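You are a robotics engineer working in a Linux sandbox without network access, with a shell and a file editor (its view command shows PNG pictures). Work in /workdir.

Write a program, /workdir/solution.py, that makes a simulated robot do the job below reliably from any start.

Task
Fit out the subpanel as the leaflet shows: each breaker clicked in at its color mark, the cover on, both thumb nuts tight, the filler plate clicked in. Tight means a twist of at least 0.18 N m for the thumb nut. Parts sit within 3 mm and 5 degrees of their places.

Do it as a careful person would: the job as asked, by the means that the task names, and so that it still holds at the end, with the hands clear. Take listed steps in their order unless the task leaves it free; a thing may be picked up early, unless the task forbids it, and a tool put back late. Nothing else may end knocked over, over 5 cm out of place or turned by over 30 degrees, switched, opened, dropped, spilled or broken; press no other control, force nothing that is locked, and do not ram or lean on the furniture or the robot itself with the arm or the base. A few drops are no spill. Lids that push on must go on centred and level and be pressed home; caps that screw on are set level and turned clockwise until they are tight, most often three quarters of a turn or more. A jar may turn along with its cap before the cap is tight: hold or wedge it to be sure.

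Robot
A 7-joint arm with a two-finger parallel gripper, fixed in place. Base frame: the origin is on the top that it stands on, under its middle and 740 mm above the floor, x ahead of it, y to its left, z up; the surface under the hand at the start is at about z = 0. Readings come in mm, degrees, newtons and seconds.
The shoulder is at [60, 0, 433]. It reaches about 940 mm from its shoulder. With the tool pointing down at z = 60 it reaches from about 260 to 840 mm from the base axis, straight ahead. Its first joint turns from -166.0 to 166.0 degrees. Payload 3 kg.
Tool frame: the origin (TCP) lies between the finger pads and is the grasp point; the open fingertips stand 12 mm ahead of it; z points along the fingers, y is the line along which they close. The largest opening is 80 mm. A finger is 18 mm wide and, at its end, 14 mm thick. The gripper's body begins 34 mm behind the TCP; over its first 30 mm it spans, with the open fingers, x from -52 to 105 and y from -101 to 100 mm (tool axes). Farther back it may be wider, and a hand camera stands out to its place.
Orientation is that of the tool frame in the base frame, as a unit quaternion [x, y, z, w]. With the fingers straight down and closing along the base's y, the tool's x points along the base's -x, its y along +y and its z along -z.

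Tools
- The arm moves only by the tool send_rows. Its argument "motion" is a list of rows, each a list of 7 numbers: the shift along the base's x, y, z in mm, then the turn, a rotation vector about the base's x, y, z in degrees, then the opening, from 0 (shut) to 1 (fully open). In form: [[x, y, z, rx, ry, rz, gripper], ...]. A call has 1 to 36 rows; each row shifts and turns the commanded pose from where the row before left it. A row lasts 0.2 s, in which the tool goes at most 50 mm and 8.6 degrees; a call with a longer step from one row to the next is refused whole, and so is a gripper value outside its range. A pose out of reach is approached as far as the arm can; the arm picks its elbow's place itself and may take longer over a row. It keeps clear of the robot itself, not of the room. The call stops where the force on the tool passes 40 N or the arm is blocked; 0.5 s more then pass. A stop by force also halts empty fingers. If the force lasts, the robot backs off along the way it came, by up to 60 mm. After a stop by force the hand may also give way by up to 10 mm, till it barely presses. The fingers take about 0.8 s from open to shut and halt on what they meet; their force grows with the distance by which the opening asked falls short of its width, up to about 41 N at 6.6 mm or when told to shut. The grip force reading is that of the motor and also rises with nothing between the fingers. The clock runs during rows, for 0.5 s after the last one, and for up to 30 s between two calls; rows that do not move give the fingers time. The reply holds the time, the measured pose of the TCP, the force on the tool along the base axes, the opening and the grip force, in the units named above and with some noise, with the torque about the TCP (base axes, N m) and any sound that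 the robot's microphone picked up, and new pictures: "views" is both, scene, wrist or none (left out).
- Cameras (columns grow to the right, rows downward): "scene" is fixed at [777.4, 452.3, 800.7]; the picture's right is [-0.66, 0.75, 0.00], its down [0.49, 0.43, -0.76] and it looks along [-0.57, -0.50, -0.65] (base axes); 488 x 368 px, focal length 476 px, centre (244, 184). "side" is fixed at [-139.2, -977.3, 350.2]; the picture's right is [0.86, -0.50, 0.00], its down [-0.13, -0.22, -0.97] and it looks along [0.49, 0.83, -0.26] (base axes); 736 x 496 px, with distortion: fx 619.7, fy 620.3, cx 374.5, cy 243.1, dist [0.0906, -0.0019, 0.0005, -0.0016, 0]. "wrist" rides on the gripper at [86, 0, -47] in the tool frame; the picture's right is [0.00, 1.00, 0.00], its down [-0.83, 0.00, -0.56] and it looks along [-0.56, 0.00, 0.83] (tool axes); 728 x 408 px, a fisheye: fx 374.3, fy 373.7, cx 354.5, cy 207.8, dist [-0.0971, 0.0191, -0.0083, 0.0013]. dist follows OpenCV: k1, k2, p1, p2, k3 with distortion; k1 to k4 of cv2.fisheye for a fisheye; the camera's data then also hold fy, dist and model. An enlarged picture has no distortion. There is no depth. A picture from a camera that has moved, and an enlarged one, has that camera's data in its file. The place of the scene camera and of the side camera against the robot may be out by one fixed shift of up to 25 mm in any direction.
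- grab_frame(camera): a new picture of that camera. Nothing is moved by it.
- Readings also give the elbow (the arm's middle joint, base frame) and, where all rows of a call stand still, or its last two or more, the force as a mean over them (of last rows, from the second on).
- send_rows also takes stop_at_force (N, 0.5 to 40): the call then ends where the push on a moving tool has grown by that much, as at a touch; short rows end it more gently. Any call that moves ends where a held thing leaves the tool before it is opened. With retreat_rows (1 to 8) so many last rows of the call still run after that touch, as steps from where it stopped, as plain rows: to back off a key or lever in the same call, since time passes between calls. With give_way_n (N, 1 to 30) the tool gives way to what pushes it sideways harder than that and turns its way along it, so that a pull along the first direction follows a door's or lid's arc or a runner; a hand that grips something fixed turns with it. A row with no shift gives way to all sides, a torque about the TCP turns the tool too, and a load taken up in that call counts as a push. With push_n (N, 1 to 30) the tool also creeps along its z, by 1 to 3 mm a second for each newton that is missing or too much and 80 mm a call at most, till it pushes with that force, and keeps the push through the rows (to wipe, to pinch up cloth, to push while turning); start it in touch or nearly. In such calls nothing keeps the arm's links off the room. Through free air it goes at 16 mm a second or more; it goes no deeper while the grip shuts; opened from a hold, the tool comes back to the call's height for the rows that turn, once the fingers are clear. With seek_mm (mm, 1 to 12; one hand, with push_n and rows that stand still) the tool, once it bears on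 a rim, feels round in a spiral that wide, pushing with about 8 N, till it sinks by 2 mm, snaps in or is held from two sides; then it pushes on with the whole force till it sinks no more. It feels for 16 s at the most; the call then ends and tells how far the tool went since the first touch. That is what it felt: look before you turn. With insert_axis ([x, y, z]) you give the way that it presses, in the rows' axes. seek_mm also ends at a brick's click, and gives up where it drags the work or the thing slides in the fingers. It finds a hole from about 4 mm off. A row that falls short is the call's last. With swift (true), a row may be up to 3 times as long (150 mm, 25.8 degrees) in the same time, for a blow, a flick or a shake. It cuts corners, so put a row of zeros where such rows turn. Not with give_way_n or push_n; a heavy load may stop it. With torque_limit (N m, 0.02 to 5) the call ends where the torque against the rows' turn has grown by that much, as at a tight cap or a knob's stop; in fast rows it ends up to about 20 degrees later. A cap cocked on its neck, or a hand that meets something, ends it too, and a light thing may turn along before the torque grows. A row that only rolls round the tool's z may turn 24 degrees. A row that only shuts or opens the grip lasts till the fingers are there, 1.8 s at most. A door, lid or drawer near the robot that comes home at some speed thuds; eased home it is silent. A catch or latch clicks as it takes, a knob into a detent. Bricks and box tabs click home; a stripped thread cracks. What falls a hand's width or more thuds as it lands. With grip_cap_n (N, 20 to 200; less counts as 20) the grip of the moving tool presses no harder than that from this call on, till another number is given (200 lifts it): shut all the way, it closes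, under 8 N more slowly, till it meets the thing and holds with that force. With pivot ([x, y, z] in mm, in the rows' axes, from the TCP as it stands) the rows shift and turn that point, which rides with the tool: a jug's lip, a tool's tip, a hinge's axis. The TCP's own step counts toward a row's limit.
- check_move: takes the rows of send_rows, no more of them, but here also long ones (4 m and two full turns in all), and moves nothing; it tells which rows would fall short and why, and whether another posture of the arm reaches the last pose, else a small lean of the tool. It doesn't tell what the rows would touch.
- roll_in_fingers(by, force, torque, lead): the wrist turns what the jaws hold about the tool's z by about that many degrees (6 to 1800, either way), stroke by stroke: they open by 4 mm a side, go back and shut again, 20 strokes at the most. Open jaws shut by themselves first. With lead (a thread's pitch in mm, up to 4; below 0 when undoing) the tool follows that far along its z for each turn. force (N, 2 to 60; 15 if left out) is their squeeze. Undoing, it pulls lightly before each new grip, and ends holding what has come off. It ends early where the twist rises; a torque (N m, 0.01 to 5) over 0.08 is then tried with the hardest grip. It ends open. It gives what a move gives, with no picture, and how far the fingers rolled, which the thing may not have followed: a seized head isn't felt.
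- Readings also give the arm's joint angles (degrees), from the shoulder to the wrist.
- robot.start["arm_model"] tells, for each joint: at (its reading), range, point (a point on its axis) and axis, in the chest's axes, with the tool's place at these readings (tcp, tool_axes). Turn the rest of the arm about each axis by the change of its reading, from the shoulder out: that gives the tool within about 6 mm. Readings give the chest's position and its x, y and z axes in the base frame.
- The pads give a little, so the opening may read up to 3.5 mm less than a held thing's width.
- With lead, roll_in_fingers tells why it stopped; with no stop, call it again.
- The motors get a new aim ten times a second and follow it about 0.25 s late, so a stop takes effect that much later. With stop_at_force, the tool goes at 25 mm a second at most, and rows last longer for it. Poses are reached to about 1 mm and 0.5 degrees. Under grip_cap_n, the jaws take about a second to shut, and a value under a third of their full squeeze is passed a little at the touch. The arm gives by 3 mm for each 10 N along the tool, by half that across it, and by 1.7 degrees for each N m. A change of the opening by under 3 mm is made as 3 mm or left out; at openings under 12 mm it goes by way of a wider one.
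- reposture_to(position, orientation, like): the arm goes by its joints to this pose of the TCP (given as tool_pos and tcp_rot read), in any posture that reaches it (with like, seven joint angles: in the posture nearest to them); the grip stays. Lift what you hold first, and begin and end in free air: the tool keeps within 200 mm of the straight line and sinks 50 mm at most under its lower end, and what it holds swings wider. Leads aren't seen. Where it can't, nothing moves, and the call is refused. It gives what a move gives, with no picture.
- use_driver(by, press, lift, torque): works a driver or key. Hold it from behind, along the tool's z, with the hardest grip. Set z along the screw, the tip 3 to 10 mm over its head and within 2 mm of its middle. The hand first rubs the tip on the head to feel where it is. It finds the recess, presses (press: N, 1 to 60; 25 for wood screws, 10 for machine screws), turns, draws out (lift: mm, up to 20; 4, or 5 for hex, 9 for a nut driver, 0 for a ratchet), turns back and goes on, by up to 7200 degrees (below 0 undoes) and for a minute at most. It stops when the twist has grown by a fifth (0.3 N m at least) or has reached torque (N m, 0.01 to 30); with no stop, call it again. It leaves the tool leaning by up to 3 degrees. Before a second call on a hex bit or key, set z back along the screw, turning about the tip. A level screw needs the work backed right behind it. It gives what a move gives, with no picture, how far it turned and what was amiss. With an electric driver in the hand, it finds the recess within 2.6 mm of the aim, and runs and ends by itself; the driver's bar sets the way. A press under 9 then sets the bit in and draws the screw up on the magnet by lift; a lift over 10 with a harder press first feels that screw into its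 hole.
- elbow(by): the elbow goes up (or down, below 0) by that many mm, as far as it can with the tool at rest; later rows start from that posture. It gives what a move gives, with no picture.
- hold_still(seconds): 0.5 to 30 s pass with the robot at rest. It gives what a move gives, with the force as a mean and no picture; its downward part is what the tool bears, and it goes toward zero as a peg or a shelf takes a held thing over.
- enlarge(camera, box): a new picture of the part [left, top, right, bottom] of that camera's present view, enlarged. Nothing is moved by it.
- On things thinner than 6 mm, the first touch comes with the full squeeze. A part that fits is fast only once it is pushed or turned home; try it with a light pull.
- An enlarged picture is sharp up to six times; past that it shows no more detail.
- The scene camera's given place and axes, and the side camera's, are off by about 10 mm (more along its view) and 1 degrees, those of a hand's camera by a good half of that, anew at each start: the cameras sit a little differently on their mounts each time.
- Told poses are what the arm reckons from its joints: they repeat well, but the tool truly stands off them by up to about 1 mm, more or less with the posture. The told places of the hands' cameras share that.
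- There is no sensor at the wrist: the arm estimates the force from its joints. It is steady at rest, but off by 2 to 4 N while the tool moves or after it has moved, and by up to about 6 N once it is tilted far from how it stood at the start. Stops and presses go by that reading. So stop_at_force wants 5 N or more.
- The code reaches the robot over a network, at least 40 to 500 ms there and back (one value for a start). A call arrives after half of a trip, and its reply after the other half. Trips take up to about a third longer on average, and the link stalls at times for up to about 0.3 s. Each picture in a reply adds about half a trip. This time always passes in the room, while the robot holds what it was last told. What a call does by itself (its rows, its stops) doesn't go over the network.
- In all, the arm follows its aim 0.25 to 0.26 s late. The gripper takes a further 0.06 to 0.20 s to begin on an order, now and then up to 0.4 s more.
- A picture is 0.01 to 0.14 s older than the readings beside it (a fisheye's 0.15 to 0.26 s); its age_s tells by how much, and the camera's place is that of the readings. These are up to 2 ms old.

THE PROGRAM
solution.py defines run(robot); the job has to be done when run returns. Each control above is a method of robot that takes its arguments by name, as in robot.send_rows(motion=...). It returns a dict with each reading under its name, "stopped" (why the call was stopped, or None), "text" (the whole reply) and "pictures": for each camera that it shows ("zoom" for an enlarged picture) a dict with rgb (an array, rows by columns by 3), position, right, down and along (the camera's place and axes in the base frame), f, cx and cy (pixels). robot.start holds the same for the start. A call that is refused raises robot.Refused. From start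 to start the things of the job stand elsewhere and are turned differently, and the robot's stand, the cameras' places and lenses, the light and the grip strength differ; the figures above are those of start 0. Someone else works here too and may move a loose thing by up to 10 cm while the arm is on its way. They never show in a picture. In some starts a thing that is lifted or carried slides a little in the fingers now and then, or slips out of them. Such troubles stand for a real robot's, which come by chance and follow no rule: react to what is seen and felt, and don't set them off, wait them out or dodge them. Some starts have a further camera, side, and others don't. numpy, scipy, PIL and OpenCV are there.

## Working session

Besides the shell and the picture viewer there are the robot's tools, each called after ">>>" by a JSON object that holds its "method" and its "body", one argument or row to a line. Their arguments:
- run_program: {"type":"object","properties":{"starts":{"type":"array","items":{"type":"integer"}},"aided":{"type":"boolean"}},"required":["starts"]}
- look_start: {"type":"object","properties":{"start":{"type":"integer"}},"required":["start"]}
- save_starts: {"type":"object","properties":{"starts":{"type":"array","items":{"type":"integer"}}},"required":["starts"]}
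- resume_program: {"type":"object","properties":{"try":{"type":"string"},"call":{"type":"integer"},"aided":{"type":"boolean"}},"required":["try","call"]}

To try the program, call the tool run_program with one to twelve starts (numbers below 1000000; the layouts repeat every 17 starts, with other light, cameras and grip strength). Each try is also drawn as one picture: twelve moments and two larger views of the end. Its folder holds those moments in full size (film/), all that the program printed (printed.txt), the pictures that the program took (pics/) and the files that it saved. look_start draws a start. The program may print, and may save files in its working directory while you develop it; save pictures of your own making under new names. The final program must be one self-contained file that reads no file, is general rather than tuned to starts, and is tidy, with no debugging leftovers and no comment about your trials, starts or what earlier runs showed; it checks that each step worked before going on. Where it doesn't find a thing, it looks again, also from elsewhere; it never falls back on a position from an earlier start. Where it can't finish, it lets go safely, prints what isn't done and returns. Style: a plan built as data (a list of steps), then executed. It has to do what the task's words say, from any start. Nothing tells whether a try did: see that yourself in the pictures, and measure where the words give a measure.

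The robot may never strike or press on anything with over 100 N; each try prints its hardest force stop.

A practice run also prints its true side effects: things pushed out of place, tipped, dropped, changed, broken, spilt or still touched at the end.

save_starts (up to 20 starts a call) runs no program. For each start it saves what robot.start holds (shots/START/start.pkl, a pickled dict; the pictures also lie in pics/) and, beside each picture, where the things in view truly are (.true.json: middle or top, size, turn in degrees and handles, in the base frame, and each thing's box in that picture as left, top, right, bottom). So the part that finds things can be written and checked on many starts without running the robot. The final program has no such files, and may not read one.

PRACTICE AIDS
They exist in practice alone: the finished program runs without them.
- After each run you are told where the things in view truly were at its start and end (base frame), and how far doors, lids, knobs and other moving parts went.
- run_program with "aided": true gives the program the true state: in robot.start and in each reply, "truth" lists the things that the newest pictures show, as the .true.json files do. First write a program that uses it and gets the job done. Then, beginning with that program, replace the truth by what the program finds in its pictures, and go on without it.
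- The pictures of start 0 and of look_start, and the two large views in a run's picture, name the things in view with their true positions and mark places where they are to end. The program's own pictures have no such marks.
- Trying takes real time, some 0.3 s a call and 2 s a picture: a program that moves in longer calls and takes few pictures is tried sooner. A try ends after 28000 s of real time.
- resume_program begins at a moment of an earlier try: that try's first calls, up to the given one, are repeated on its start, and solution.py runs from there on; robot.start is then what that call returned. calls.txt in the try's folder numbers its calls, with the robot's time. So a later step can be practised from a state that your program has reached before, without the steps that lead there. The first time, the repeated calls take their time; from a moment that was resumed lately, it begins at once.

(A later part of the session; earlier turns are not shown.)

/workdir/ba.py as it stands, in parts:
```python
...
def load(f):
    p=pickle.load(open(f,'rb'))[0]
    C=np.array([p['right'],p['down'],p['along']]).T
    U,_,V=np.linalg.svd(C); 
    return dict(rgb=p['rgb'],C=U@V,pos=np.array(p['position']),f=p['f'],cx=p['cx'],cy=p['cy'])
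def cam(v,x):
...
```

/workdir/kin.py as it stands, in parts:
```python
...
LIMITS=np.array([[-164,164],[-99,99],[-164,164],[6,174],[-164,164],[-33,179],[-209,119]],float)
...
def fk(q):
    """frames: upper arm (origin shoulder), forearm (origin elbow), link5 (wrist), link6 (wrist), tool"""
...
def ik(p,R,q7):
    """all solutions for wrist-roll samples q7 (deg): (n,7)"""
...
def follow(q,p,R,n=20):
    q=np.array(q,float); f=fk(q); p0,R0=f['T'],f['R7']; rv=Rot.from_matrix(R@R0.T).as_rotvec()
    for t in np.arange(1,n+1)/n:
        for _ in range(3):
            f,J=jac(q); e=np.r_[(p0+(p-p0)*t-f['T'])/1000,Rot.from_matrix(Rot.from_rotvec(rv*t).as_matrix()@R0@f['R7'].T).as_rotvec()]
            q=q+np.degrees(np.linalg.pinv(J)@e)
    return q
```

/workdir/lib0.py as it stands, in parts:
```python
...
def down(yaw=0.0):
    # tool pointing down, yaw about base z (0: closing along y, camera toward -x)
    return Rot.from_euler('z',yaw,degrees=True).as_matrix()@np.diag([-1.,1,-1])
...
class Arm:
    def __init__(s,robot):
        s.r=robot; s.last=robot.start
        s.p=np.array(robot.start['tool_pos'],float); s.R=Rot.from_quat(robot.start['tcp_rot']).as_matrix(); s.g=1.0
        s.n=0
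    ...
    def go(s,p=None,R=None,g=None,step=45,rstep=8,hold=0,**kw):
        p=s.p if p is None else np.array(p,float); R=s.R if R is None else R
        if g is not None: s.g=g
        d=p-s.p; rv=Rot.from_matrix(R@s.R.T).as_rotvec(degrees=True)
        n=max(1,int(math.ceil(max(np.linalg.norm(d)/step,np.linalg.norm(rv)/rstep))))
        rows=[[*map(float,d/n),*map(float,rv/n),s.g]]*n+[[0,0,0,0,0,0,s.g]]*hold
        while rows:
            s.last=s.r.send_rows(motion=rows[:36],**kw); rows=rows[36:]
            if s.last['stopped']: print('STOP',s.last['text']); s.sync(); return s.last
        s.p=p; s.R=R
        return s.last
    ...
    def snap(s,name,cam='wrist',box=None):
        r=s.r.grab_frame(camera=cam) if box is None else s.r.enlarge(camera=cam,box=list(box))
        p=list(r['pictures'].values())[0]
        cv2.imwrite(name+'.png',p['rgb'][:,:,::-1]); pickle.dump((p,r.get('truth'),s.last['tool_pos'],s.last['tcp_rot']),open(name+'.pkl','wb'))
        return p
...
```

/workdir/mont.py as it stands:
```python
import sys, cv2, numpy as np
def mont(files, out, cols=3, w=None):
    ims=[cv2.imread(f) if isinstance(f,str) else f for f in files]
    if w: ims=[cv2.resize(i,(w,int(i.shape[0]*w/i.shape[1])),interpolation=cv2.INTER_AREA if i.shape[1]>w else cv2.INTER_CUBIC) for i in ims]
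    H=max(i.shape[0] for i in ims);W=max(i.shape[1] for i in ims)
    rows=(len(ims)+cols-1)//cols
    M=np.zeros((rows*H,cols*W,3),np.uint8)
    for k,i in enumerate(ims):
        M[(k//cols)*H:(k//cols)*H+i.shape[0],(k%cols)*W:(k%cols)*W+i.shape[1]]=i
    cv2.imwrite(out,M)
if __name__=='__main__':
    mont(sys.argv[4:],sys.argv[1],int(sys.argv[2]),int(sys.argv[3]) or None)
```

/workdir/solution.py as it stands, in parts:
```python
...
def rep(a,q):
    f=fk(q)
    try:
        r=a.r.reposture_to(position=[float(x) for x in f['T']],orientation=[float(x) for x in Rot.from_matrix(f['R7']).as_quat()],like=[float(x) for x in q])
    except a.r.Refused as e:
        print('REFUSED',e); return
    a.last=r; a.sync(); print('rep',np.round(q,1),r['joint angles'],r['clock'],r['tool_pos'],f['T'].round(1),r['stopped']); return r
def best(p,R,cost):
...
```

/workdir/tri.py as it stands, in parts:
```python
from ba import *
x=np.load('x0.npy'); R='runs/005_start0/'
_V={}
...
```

View /workdir/v/a.png

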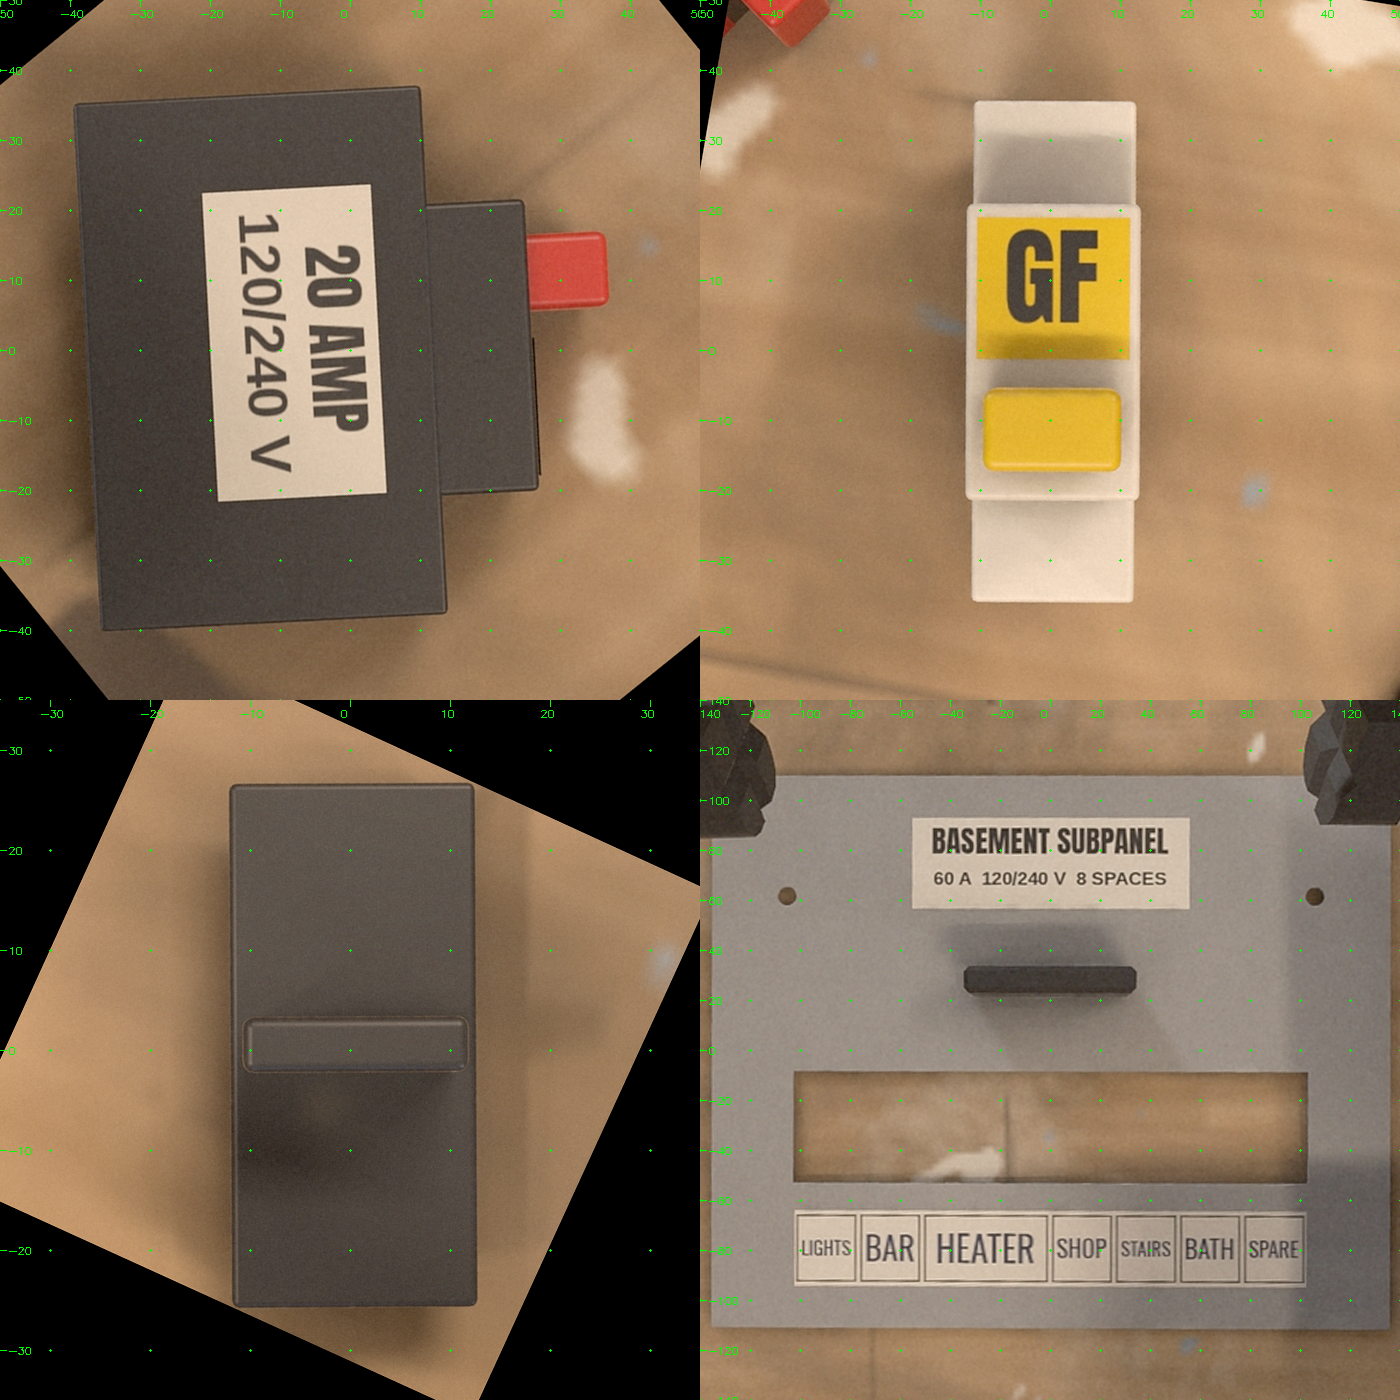

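```bash
cd /workdir; mkdir -p src; cat > src/a_geom.py <<'E'
import math
from dataclasses import dataclass, field

import cv2
import numpy as np
from scipy.spatial.transform import Rotation

# --------------------------------------------------------------------------
# Poses: 4x4 matrices, millimetres and degrees
# --------------------------------------------------------------------------

UP = np.array([0.0, 0.0, 1.0])


def pose(position=(0, 0, 0), turn=None):
    out = np.eye(4)
    out[:3, 3] = position
    if turn is not None:
        out[:3, :3] = turn
    return out


def shift(x=0.0, y=0.0, z=0.0):
    return pose((x, y, z))


def twist(vector):
    """The pose of a shift (first three numbers) and a rotation vector (last three)."""
    return pose(vector[:3], cv2.Rodrigues(np.radians(np.asarray(vector[3:6], float)))[0])


def turn(axis, degrees):
    vector = np.zeros(6)
    vector[3 + "xyz".index(axis)] = degrees
    return twist(vector)


def flat(x, y, yaw, z=0.0):
    return shift(x, y, z) @ turn("z", yaw)


def inv(T):
    return pose(-T[:3, :3].T @ T[:3, 3], T[:3, :3].T)


def apply(T, points):
    return np.asarray(points, float) @ T[:3, :3].T + T[:3, 3]


def rotvec(matrix):
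    return Rotation.from_matrix(matrix).as_rotvec(degrees=True)


def apart(A, B):
    """Distance and angle between two poses."""
    return np.linalg.norm(A[:3, 3] - B[:3, 3]), np.linalg.norm(rotvec(A[:3, :3] @ B[:3, :3].T))


def between(A, B, share):
    spin = twist(np.r_[0, 0, 0, share * rotvec(B[:3, :3] @ A[:3, :3].T)])
    return pose(A[:3, 3] + share * (B[:3, 3] - A[:3, 3]), spin[:3, :3] @ A[:3, :3])


def yaw_of(T):
    return math.degrees(math.atan2(T[1, 0], T[0, 0]))


def unit(v):
    v = np.asarray(v, float)
    return v / np.maximum(np.linalg.norm(v, axis=-1, keepdims=True), 1e-12)


def square_up(matrix):
    u, _, vt = np.linalg.svd(matrix)
    return u @ vt


def box(x0, x1, y0, y1, z0, z1):
    return np.array([[x0, y0, z0], [x1, y1, z1]], float)


def corners(b):
    return np.array([[b[i, 0], b[j, 1], b[k, 2]] for i in (0, 1) for j in (0, 1) for k in (0, 1)])


def rays_blocked(eye, points, boxes, slack=0.35):
    """Whether the line of sight from eye to each point passes through one of the boxes."""
    blocked = np.zeros(len(points), bool)
    ray = points - eye
    ray = np.where(np.abs(ray) < 1e-9, 1e-9, ray)
    for lo, hi in boxes:
        trim = np.minimum(slack, (hi - lo) / 3)
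        a, b = (lo + trim - eye) / ray, (hi - trim - eye) / ray
        enter, leave = np.minimum(a, b).max(1), np.maximum(a, b).min(1)
        blocked |= (enter < leave) & (enter < 1) & (leave > 0)
    return blocked
E
cat > fitdev.py <<'E'
exec(open('src/a_geom.py').read())
import pickle
from scipy.ndimage import map_coordinates
class View:
    def __init__(s,p,mount=np.eye(4)):
        s.rgb=p['rgb']; s.told=pose(p['position'],square_up(np.array([p['right'],p['down'],p['along']]).T))
        s.f,s.cx,s.cy=p['f'],p['cx'],p['cy']; s.mount=mount
        s.img=cv2.GaussianBlur(s.rgb.astype(np.float32),(0,0),0.8)
    def pix(s,q): return np.stack([s.cx+s.f*q[...,0]/q[...,2],s.cy+s.f*q[...,1]/q[...,2]],-1)
def box_edges(b):
    out=[]
    for ax in range(3):
        if b[1,ax]==b[0,ax]: continue
        o=[a for a in range(3) if a!=ax]
        for i in ((0,1) if b[0,o[0]]!=b[1,o[0]] else (0,)):
            for j in ((0,1) if b[0,o[1]]!=b[1,o[1]] else (0,)):
                A=np.zeros(3);A[o[0]]=b[i,o[0]];A[o[1]]=b[j,o[1]];B=A.copy();A[ax]=b[0,ax];B[ax]=b[1,ax]; out.append((A,B))
    return out
def ring(c,r,n=16):
    a=np.arange(n+1)*2*np.pi/n; r=r/np.cos(np.pi/n); P=np.array(c)+r*np.c_[np.cos(a),np.sin(a),0*a]
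    return list(zip(P[:-1],P[1:]))
def fit(views,build,x0,sig,radii=(3,1.5,.7),gap=3.,dbg=None):
    """build(x)-> (edges array (n,2,3), boxes, [T object->camera for each view])"""
    x=np.array(x0,float); E0=build(x)[0]
    cnt=np.maximum(1,(np.linalg.norm(E0[:,1]-E0[:,0],axis=1)/gap).astype(int))
    idx=np.repeat(np.arange(len(E0)),cnt); sh=np.concatenate([(np.arange(n)+.5)/n for n in cnt])[:,None]
    def allpix(x):
        E,_,Ts=build(x); P=E[idx,0]*(1-sh)+E[idx,1]*sh
        return [v.pix(apply(T,P)) for v,T in zip(views,Ts)]
    for rad in radii:
        E,B,Ts=build(x); P=E[idx,0]*(1-sh)+E[idx,1]*sh; D=unit(E[idx,1]-E[idx,0])
        base=allpix(x); dpix=[allpix(x+np.eye(len(x))[k]*.01) for k in range(len(x))]
        J=[];G=[];keep=[]
        t=np.linspace(-rad*1.5,rad*1.5,61)
        for i,(v,T) in enumerate(zip(views,Ts)):
            q=apply(T,P); u=base[i]; tg=v.pix(apply(T,P+D*.1))-u; L=np.linalg.norm(tg,axis=1)*10; tg=unit(tg); n=tg[:,::-1]*[1,-1]; sc=v.f/q[:,2]
            ok=(q[:,2]>10)&(u>8).all(1)&(u<np.array(v.rgb.shape[1::-1])-8).all(1)&~rays_blocked(inv(T)[:3,3],P,B)
            if v.rgb.shape[0]==728 and v.f<600: ok&=~((u[:,1]>510)&(abs(u[:,0]-352)>150))
            u,n,tg,sc,L=u[ok],n[ok],tg[ok],sc[ok],L[ok]
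            prof=0
            for a in (-.3,0,.3):
                c=u[:,None]+tg[:,None]*(a*gap*L*.7)[:,None,None]+n[:,None]*(t[None]*sc[:,None])[...,None]
                s=lambda c:np.stack([map_coordinates(v.img[...,k],[c[...,1],c[...,0]],order=1,mode='nearest') for k in range(3)],-1)
                prof=prof+(s(c+n[:,None])-s(c-n[:,None]))/3
            g=np.linalg.norm(prof,axis=-1)
            G.append(g); J.append(np.stack([((d[i][ok]-u)*n).sum(1)/sc/.01 for d in dpix],1)); keep.append((u,n,sc))
        G=np.concatenate(G);J=np.concatenate(J)
        pk=np.zeros_like(G,bool); pk[:,1:-1]=(G[:,1:-1]>G[:,:-2])&(G[:,1:-1]>=G[:,2:])
        off=np.zeros_like(G); den=G[:,:-2]-2*G[:,1:-1]+G[:,2:]; off[:,1:-1]=.5*(G[:,:-2]-G[:,2:])/np.where(den<0,den,-1)
        tt=t+np.clip(off,-1,1)*(t[1]-t[0]); S=pk*G**2/(G**2+30**2)
        dx=np.zeros(len(x))
        for sg in np.geomspace(rad*.6,rad*.2,8):
            d=J@dx; w=S*np.exp(-.5*((tt-d[:,None])/sg)**2); W=w.sum(1); tar=(w*tt).sum(1)/(W+1e-9); W=W/(W+.3)
            H=(J.T*W)@J/.25**2+np.diag(1/np.array(sig,float)**2)
            dx=np.linalg.solve(H,J.T@(W*tar)/.25**2-(x-x0)/np.array(sig,float)**2)
        x=x+dx
    if dbg is not None:
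        k=0;U=allpix(x)
        for v,(u,n,sc) in zip(views,keep):
            im=(255*(v.rgb[:,:,::-1]/255.)**.7).astype(np.uint8).copy()
            for a,b,c in zip(u,n,sc):
                p=a+b*c*(J[k]@dx); cv2.circle(im,(int(round(p[0])),int(round(p[1]))),1,(0,255,0) if W[k]>.3 else (0,0,255),-1);k+=1
            dbg.append(im)
    return x,np.sqrt(np.diag(np.linalg.inv(H))),np.sqrt((W*(tar-J@dx)**2).sum()/W.sum()),W.mean()
def V(n,R='runs/005_start0/'): return View(pickle.load(open(R+n+'.pkl','rb'))[0],twist(np.load('x0.npy')))
def measure(names,par,model,T0,fixed=(),radii=(3,2,1.5,.7,.5),out='v/a.png',cols=2,w=None,camsig=.6,R='runs/005_start0/',gap=3.):
    views=[V(n,R) for n in names]; keys=list(par); n=len(keys)
    def build(x):
        solids,extra=model(**dict(zip(keys,x[:n])))
        E=np.array([e for b in solids for e in box_edges(b)]+list(extra))
        T=flat(x[n],x[n+1],x[n+2],x[n+3]); T=pose(T0[:3,3])@T@pose(turn=T0[:3,:3])
        return E,solids,[inv(v.told@v.mount@twist(x[n+4+6*i:n+10+6*i]))@T for i,v in enumerate(views)]
    x0=np.r_[list(par.values()),np.zeros(4+6*len(views))]; sig=np.r_[[1e-3 if k in fixed else 1.5 for k in keys],5,5,5,.3,([camsig]*3+[.1]*3)*len(views)]
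    dbg=[]; x,s,rms,q=fit(views,build,x0,sig,radii,dbg=dbg,gap=gap)
    print({k:(round(float(a),2),round(float(b),2)) for k,a,b in zip(keys,x,s)}); print('pose',(x[n:n+4]+[*T0[:2,3],yaw_of(T0),0]).round(2),'rms',round(rms,3),round(q,2)); print(x[n+4:].reshape(-1,6).round(2).tolist())
    from mont import mont; mont(dbg,out,cols,w)
E
python3 - <<'E'
from fitdev import *
def brk(w,l,h,nw,nl,nh,hw,h0,h1,hh,a0,a1,z0,z1,tw,t0,t1,tz):
    S=[box(-w,w,-l,l,0,h),box(-nw,nw,-nl,nl,h,nh),box(-hw,hw,h0,h1,nh,hh)]
    X=[e for b in (box(w+.1,w+.1,a0,a1,z0,z1),box(-w-.1,-w-.1,a0,a1,z0,z1),box(-tw,tw,t0,t1,tz,tz)) for e in box_edges(b)]
    return S,X
par=dict(w=12.3,l=37.5,h=49,nw=12.3,nl=21,nh=63,hw=9,h0=-16,h1=-6,hh=74,a0=-20,a1=24,z0=17.5,z1=41.5,tw=11,t0=-1,t1=19,tz=63.3)
measure(['gfT_0','gfA_0','gfB_0','gfC_0'],par,brk,flat(183,-428,-80),w=500,cols=4)
measure(['l20bT_0','l20bA_0'],par,brk,flat(383,-384.7,132.46-90)@shift(0,-24.6,12.4)@turn('z',90)@turn('y',90)@turn('z',180)@np.eye(4) if 0 else flat(383,-384.7,132.46)@shift(-24.6,0,12.4)@turn('y',90)@turn('z',180),out='v/b.png',w=500)
def fil(w,l,z0,z1,pw,pl,tw,tl,th):
    return [box(-w,w,-l,l,z0,z1),box(-pw,pw,-pl,pl,0,z0),box(-tw,tw,-tl,tl,z1,th)],[]
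measure(['filT_0','filA_0','filB_0'],dict(w=12,l=26,z0=6,z1=8,pw=11,pl=21.5,tw=10,tl=2.5,th=25),fil,flat(233,-579,115),out='v/c.png',w=500,cols=3,gap=1.5,radii=(2,1.5,1,.7,.5))
from mont import mont
mont(['v/a.png','v/b.png','v/c.png'],'v/a.png',1)
E
```

```text
{'w': (12.25, 0.04), 'l': (38.01, 0.06), 'h': (49.23, 0.11), 'nw': (12.26, 0.04), 'nl': (20.96, 0.05), 'nh': (63.28, 0.13), 'hw': (9.17, 0.07), 'h0': (-15.84, 0.07), 'h1': (-5.13, 0.07), 'hh': (73.13, 0.16), 'a0': (-18.99, 0.12), 'a1': (19.95, 0.14), 'z0': (22.13, 0.12), 'z1': (41.19, 0.12), 'tw': (10.87, 0.06), 't0': (-1.01, 0.08), 't1': (20.61, 0.09), 'tz': (63.86, 0.14)}
pose [ 1.8299e+02 -4.2863e+02 -8.0420e+01  1.0000e-01] rms 0.07 0.48
[[-0.22, 0.09, 0.44, -0.01, 0.01, 0.06], [-0.24, -0.16, -0.39, -0.01, -0.03, -0.06], [-0.7, -0.02, 0.19, 0.1, -0.08, -0.08], [-0.4, -0.25, -0.21, 0.05, -0.04, 0.03]]
{'w': (12.21, 0.1), 'l': (37.83, 0.1), 'h': (49.52, 0.13), 'nw': (11.84, 0.18), 'nl': (20.82, 0.11), 'nh': (63.82, 0.16), 'hw': (8.69, 0.21), 'h0': (-15.79, 0.14), 'h1': (-5.34, 0.12), 'hh': (75.53, 0.2), 'a0': (-23.93, 0.11), 'a1': (20.24, 0.11), 'z0': (17.52, 0.08), 'z1': (41.64, 0.12), 'tw': (8.82, 0.52), 't0': (2.35, 0.47), 't1': (15.81, 0.47), 'tz': (64.42, 0.17)}
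pose [ 3.9957e+02 -4.0311e+02 -1.1133e+02  5.0000e-02] rms 0.067 0.5
[[-0.04, 0.1, 0.18, 0.0, -0.01, 0.03], [0.08, -0.09, -0.02, -0.05, 0.05, -0.01]]
{'w': (12.09, 0.04), 'l': (25.86, 0.08), 'z0': (6.87, 0.09), 'z1': (9.31, 0.1), 'pw': (12.14, 0.05), 'pl': (21.59, 0.14), 'tw': (10.02, 0.06), 'tl': (2.18, 0.03), 'th': (24.35, 0.13)}
pose [ 2.3242e+02 -5.7881e+02  1.1524e+02  6.0000e-02] rms 0.054 0.49
[[-0.03, -0.12, 0.23, 0.01, -0.02, 0.02], [-0.03, -0.3, -0.19, 0.0, 0.02, -0.0], [-0.47, 0.12, -0.02, -0.01, -0.03, 0.0]]
```

View /workdir/v/a.png

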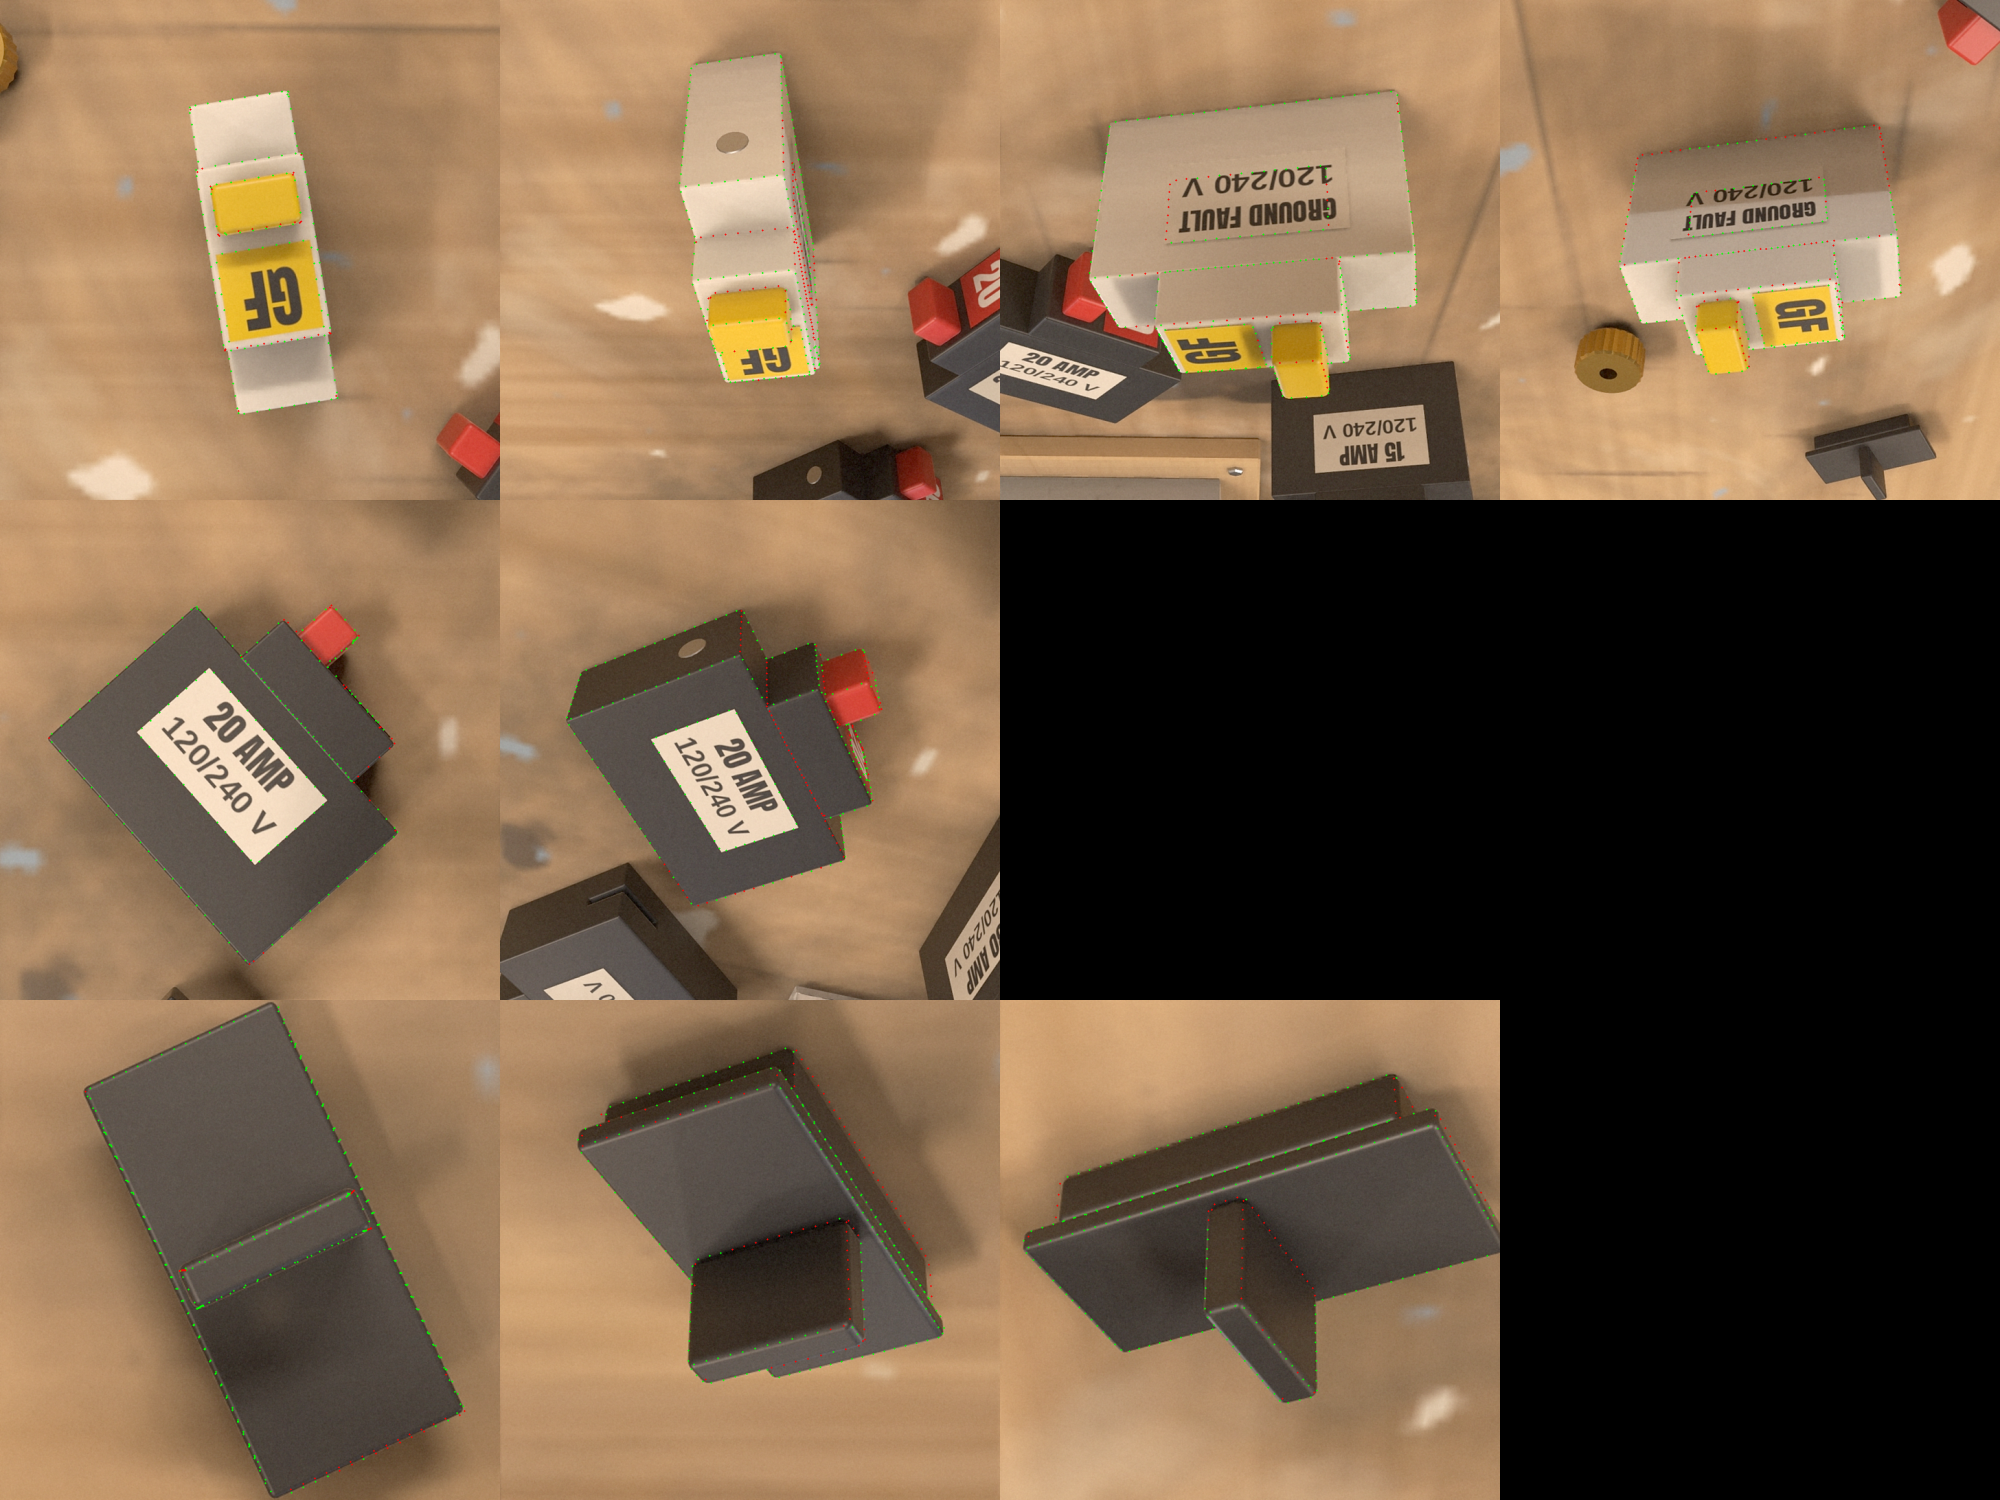

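```bash
cd /workdir; python3 - <<'E'
from fitdev import *
np.set_printoptions(suppress=True)
def pan(W,D,H,t,fl,lx,ly0,ly1,lz,sl,sy0,sy1,sz,pit,cm,cy0,cy1,ry0,ry1,rz,rl,gy0,gy1,gz,by0,by1,bz,bt,pz,bw,bd,sx,sy,sh):
    S=[box(-W,W,-D,-D+t,10,H),box(-W,W,D-t,D,10,H),box(-W,-W+t,-D,D,10,H),box(W-t,W,-D,D,10,H),box(-bw,bw,-bd,bd,0,fl)]
    S+=[box(lx,W-t,ly0,ly1,lz-2,lz),box(-W+t,-lx,ly0,ly1,lz-2,lz)]
    S+=[box(-rl,rl,ry0,ry1,pz,rz),box(-rl,rl,gy0,gy1,pz,gz),box(-sl-3,sl+3,sy0-1,sy1+1,pz,sz-.5)]
    S+=[box((i-3.5)*pit-bt,(i-3.5)*pit+bt,by0,by1,pz,bz) for i in range(8)]
    X=box_edges(box(-sl,sl,sy0,sy1,sz,sz))
    for a,b in ((0,1),(1,2),(2,4),(4,5),(5,6),(6,7)): X+=box_edges(box((a-4)*pit+cm,(b-4)*pit-cm,cy0,cy1,sz,sz))
    X+=ring((sx,sy,sh),2.3,8)+ring((-sx,sy,sh),2.3,8)
    return S,X
par=dict(W=135,D=110,H=91.5,t=2,fl=10,lx=90.6,ly0=48,ly1=76,lz=90,sl=101.8,sy0=17.3,sy1=35.1,sz=57.6,pit=25.4,cm=1,cy0=18.5,cy1=34,ry0=-74.5,ry1=-69,rz=51,rl=105,gy0=9,gy1=14,gz=51,by0=-10,by1=5.5,bz=50,bt=.8,pz=40,bw=150,bd=125,sx=105.3,sy=62,sh=101)
measure(['panT_0','panF_0','panS_0','panS_1','panB_0','panB_1','panF_1','panT_1','panT_2','panT_3','panT_4','pan1','pan3'],par,pan,flat(309.5,-50.5,-90.2),w=500,cols=4,radii=(2,1.5,1,.7,.7),gap=4,fixed=('W',))
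def cov(W,D,t,wx,wy0,wy1,hx,hy,hr,bx,by0,by1,bh,lx,ly0,ly1,mx,my0,my1):
    S=[box(-bx,bx,by0,by1,t,bh)]
    X=[e for b in (box(-W,W,-D,D,t,t),box(-wx,wx,wy0,wy1,t,t),box(-lx,lx,ly0,ly1,t,t),box(-mx,mx,my0,my1,t,t)) for e in box_edges(b)]+ring((hx,hy,t),hr,8)+ring((-hx,hy,t),hr,8)
    return S,X
measure(['covT_0','covS_0','covS_1','covT_1','covT_2','covT_3','covT_4'],dict(W=135,D=110,t=1.5,wx=102.5,wy0=-52.5,wy1=-8.5,hx=105.3,hy=62,hr=3.5,bx=32,by0=21,by1=31,bh=25,lx=55,ly0=57,ly1=93,mx=102,my0=-94,my1=-64),cov,flat(279,275,-91),out='v/b.png',w=500,cols=4,fixed=('W',))
E
```

```text
{'W': (135.0, 0.0), 'D': (110.08, 0.02), 'H': (88.1, 0.05), 't': (2.88, 0.01), 'fl': (8.15, 0.58), 'lx': (90.86, 0.03), 'ly0': (47.86, 0.03), 'ly1': (76.05, 0.03), 'lz': (87.66, 0.07), 'sl': (101.77, 0.04), 'sy0': (17.89, 0.02), 'sy1': (33.92, 0.02), 'sz': (55.0, 0.06), 'pit': (25.41, 0.01), 'cm': (1.16, 0.02), 'cy0': (18.33, 0.02), 'cy1': (33.47, 0.02), 'ry0': (-74.84, 0.03), 'ry1': (-70.25, 0.03), 'rz': (47.85, 0.08), 'rl': (105.54, 0.07), 'gy0': (8.96, 0.02), 'gy1': (14.93, 0.03), 'gz': (46.73, 0.08), 'by0': (-9.2, 0.04), 'by1': (4.98, 0.03), 'bz': (48.47, 0.07), 'bt': (0.56, 0.02), 'pz': (34.76, 0.09), 'bw': (149.66, 0.13), 'bd': (122.25, 0.09), 'sx': (104.8, 0.07), 'sy': (61.49, 0.07), 'sh': (99.75, 0.12)}
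pose [310.02 -49.89 -90.21   2.37] rms 0.139 0.33
[[-0.27, 0.46, 0.74, -0.01, 0.18, 0.04], [-0.09, -1.27, 1.22, -0.31, 0.1, 0.01], [-0.45, -0.34, 0.87, 0.06, 0.09, -0.11], [-0.52, 0.36, 0.3, 0.21, 0.07, -0.03], [-1.08, 0.66, 0.85, 0.03, 0.36, 0.06], [-0.12, -0.07, 1.14, -0.24, 0.12, 0.02], [0.16, -0.18, 0.56, 0.02, 0.01, 0.06], [0.07, 0.0, 1.16, -0.05, 0.07, -0.0], [0.06, 0.04, 0.99, -0.04, 0.1, 0.01], [0.49, 0.06, 0.11, -0.04, 0.05, 0.05], [-0.07, 0.03, -0.15, -0.06, 0.05, 0.07], [0.42, -0.14, 0.65, -0.03, -0.08, -0.17], [-0.63, -0.46, 0.96, 0.06, 0.19, 0.0]]
{'W': (135.0, 0.0), 'D': (109.97, 0.03), 't': (2.91, 0.37), 'wx': (102.34, 0.05), 'wy0': (-52.15, 0.04), 'wy1': (-7.72, 0.04), 'hx': (105.0, 0.07), 'hy': (61.99, 0.07), 'hr': (3.62, 0.05), 'bx': (29.73, 0.12), 'by0': (21.93, 0.05), 'by1': (31.97, 0.05), 'bh': (22.75, 0.49), 'lx': (55.12, 0.05), 'ly0': (57.03, 0.04), 'ly1': (93.16, 0.04), 'mx': (100.42, 0.07), 'my0': (-91.88, 0.04), 'my1': (-64.83, 0.04)}
pose [278.29 275.35 -91.18  -0.03] rms 0.089 0.5
[[-0.16, -0.04, 0.05, 0.01, 0.11, 0.05], [-0.32, 0.33, 0.39, -0.02, 0.11, -0.04], [-0.48, -0.21, 0.18, -0.05, 0.11, -0.03], [0.03, -0.24, -0.02, -0.0, 0.08, 0.02], [-0.12, 0.01, -0.26, 0.04, 0.05, 0.03], [-0.06, -0.3, 0.16, -0.01, 0.08, 0.07], [-0.15, -0.23, -0.4, 0.01, 0.07, 0.1]]
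```

View /workdir/v/a.png

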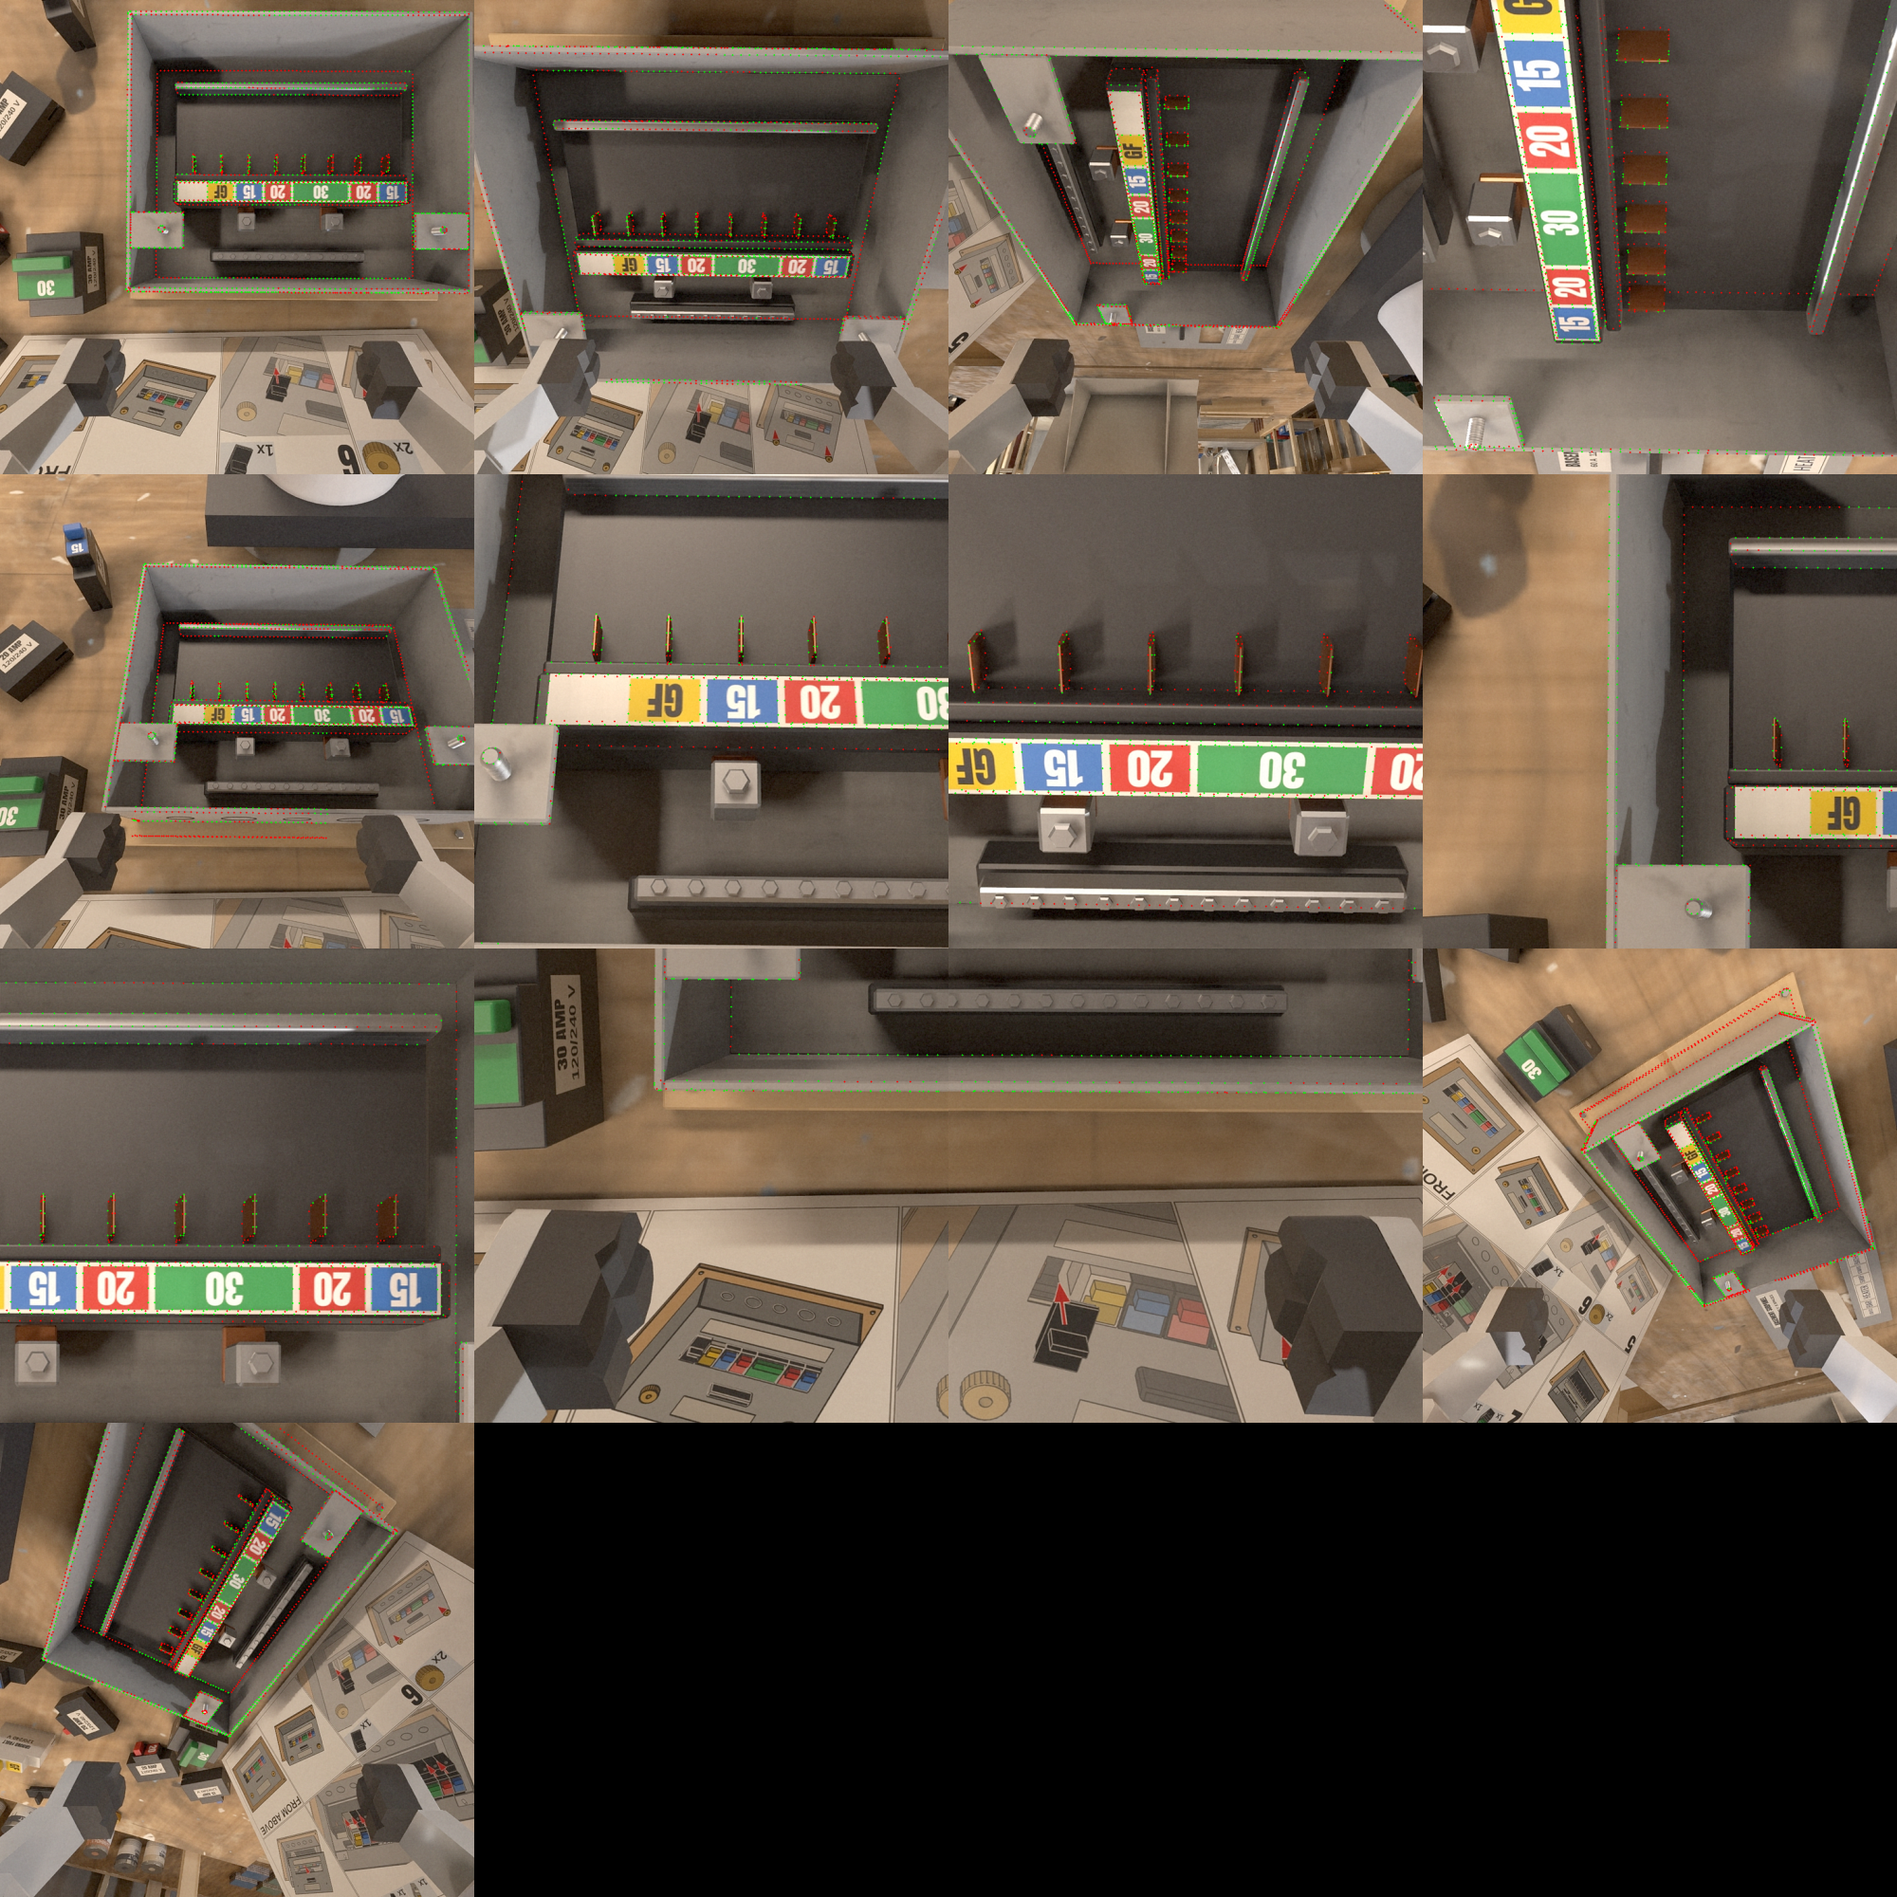

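```bash
cd /workdir; cat > exp_base.py <<'E'
def rep(a,q):
    f=fk(q)
    try:
        r=a.r.reposture_to(position=[float(x) for x in f['T']],orientation=[float(x) for x in Rot.from_matrix(f['R7']).as_quat()],like=[float(x) for x in q])
    except a.r.Refused as e:
        print('REFUSED',e); return
    a.last=r; a.p=f['T']; a.R=f['R7']; print('rep',np.round(q),np.round(r['joint angles']),r['clock'],r['stopped']); return r
def margin(Q): return np.minimum(Q-LIMITS[:,0],LIMITS[:,1]-Q).min(-1)
def best(p,R,cost=None):
    Q=ik(np.array(p,float),R,np.arange(-208,119,1))
    c=-fk(Q)['E'][:,2]/10+np.maximum(0,15-margin(Q))*3+abs(Q[:,2])/20 if cost is None else cost(Q)
    return Q[np.argmin(c)]
def show(a,tag=''):
    r=a.last; extra=[l for l in r['text'].split('\n') if l.split(':')[0] not in ('clock','tool_pos','tcp_rot','force','mean force','moment','finger_gap','grasp_force','joint angles','elbow','chest position','chest axes',"joints allow a turn about the tool's z of",'stops so far')]
    print(tag,r['tool_pos'],'cmd',np.round(a.p,1),'F',r['force'],'M',r['moment'],'gap',r['finger_gap'],r['grasp_force'],extra)
def sidebox(robot,P,h,cam='side'):
    c=robot.start['pictures'][cam]; d=np.array(P)-c['position']; z=d@c['along']; H,W=c['rgb'].shape[:2]
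    u=c['cx']+c['f']*(d@c['right'])/z; v=c['cy']+c['f']*(d@c['down'])/z; h=h*c['f']/z
    return [max(0,int(u-h)),max(0,int(v-h)),min(W,int(u+h)),min(H,int(v+h))]
def tr(a,name):
    for t in a.r.grab_frame(camera='wrist').get('truth',[]):
        if name in t['name']: print('   truth',{k:v for k,v in t.items() if k not in('size','box')})
PAN=np.array([310,-50,0.]); PY=-90.2
def pp(X,Y,Z): 
    c,s=np.cos(np.radians(PY)),np.sin(np.radians(PY)); return PAN+[c*X-s*Y,s*X+c*Y,Z]
E
sed -i "s/if s.last\['stopped'\]: print('STOP',s.last\['text'\]); s.sync/if s.last['stopped']: s.sync/" lib0.py
cat lib0.py kin.py exp_base.py > solution.py; cat >> solution.py <<'E'
def run(robot):
    a=Arm(robot)
    P=np.array([183,-428.6,62.5]); R=down(-80.4)
    rep(a,best(P+[0,0,120],R))
    a.go(P+[0,0,40],g=.75); a.go(P,step=10,hold=2,stop_at_force=10); show(a,'down')
    a.snap('g0',box=[150,104,560,408])
    a.go(g=0); show(a,'shut'); a.snap('g1',box=[150,104,560,408])
    a.go(P+[0,0,140],step=25,hold=2); show(a,'up'); a.snap('g2',box=[150,104,560,408]); a.snap('s2','side',sidebox(robot,a.p,80))
    T=pp(63.5,-30,200); R=down(PY)
    print(best(T-[0,0,100],R).round())
    rep(a,follow(best(T-[0,0,100],R),T,R))
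    a.go(T-[0,0,70],step=20,hold=2); show(a,'hover'); print(a.last['joint angles']); a.snap('g3',box=[0,0,728,408]); a.snap('g4')
    for k in range(16):
        a.go(a.p-[0,0,2 if k else 14],step=2,hold=2); show(a,'in')
        if a.last['stopped']: break
    tr(a,'ground')
    a.go(g=.7); show(a,'open'); a.go(a.p+[0,0,80],hold=2); a.snap('g5',box=[150,4,560,408]); tr(a,'ground')
E
```

```text
(no output)
```

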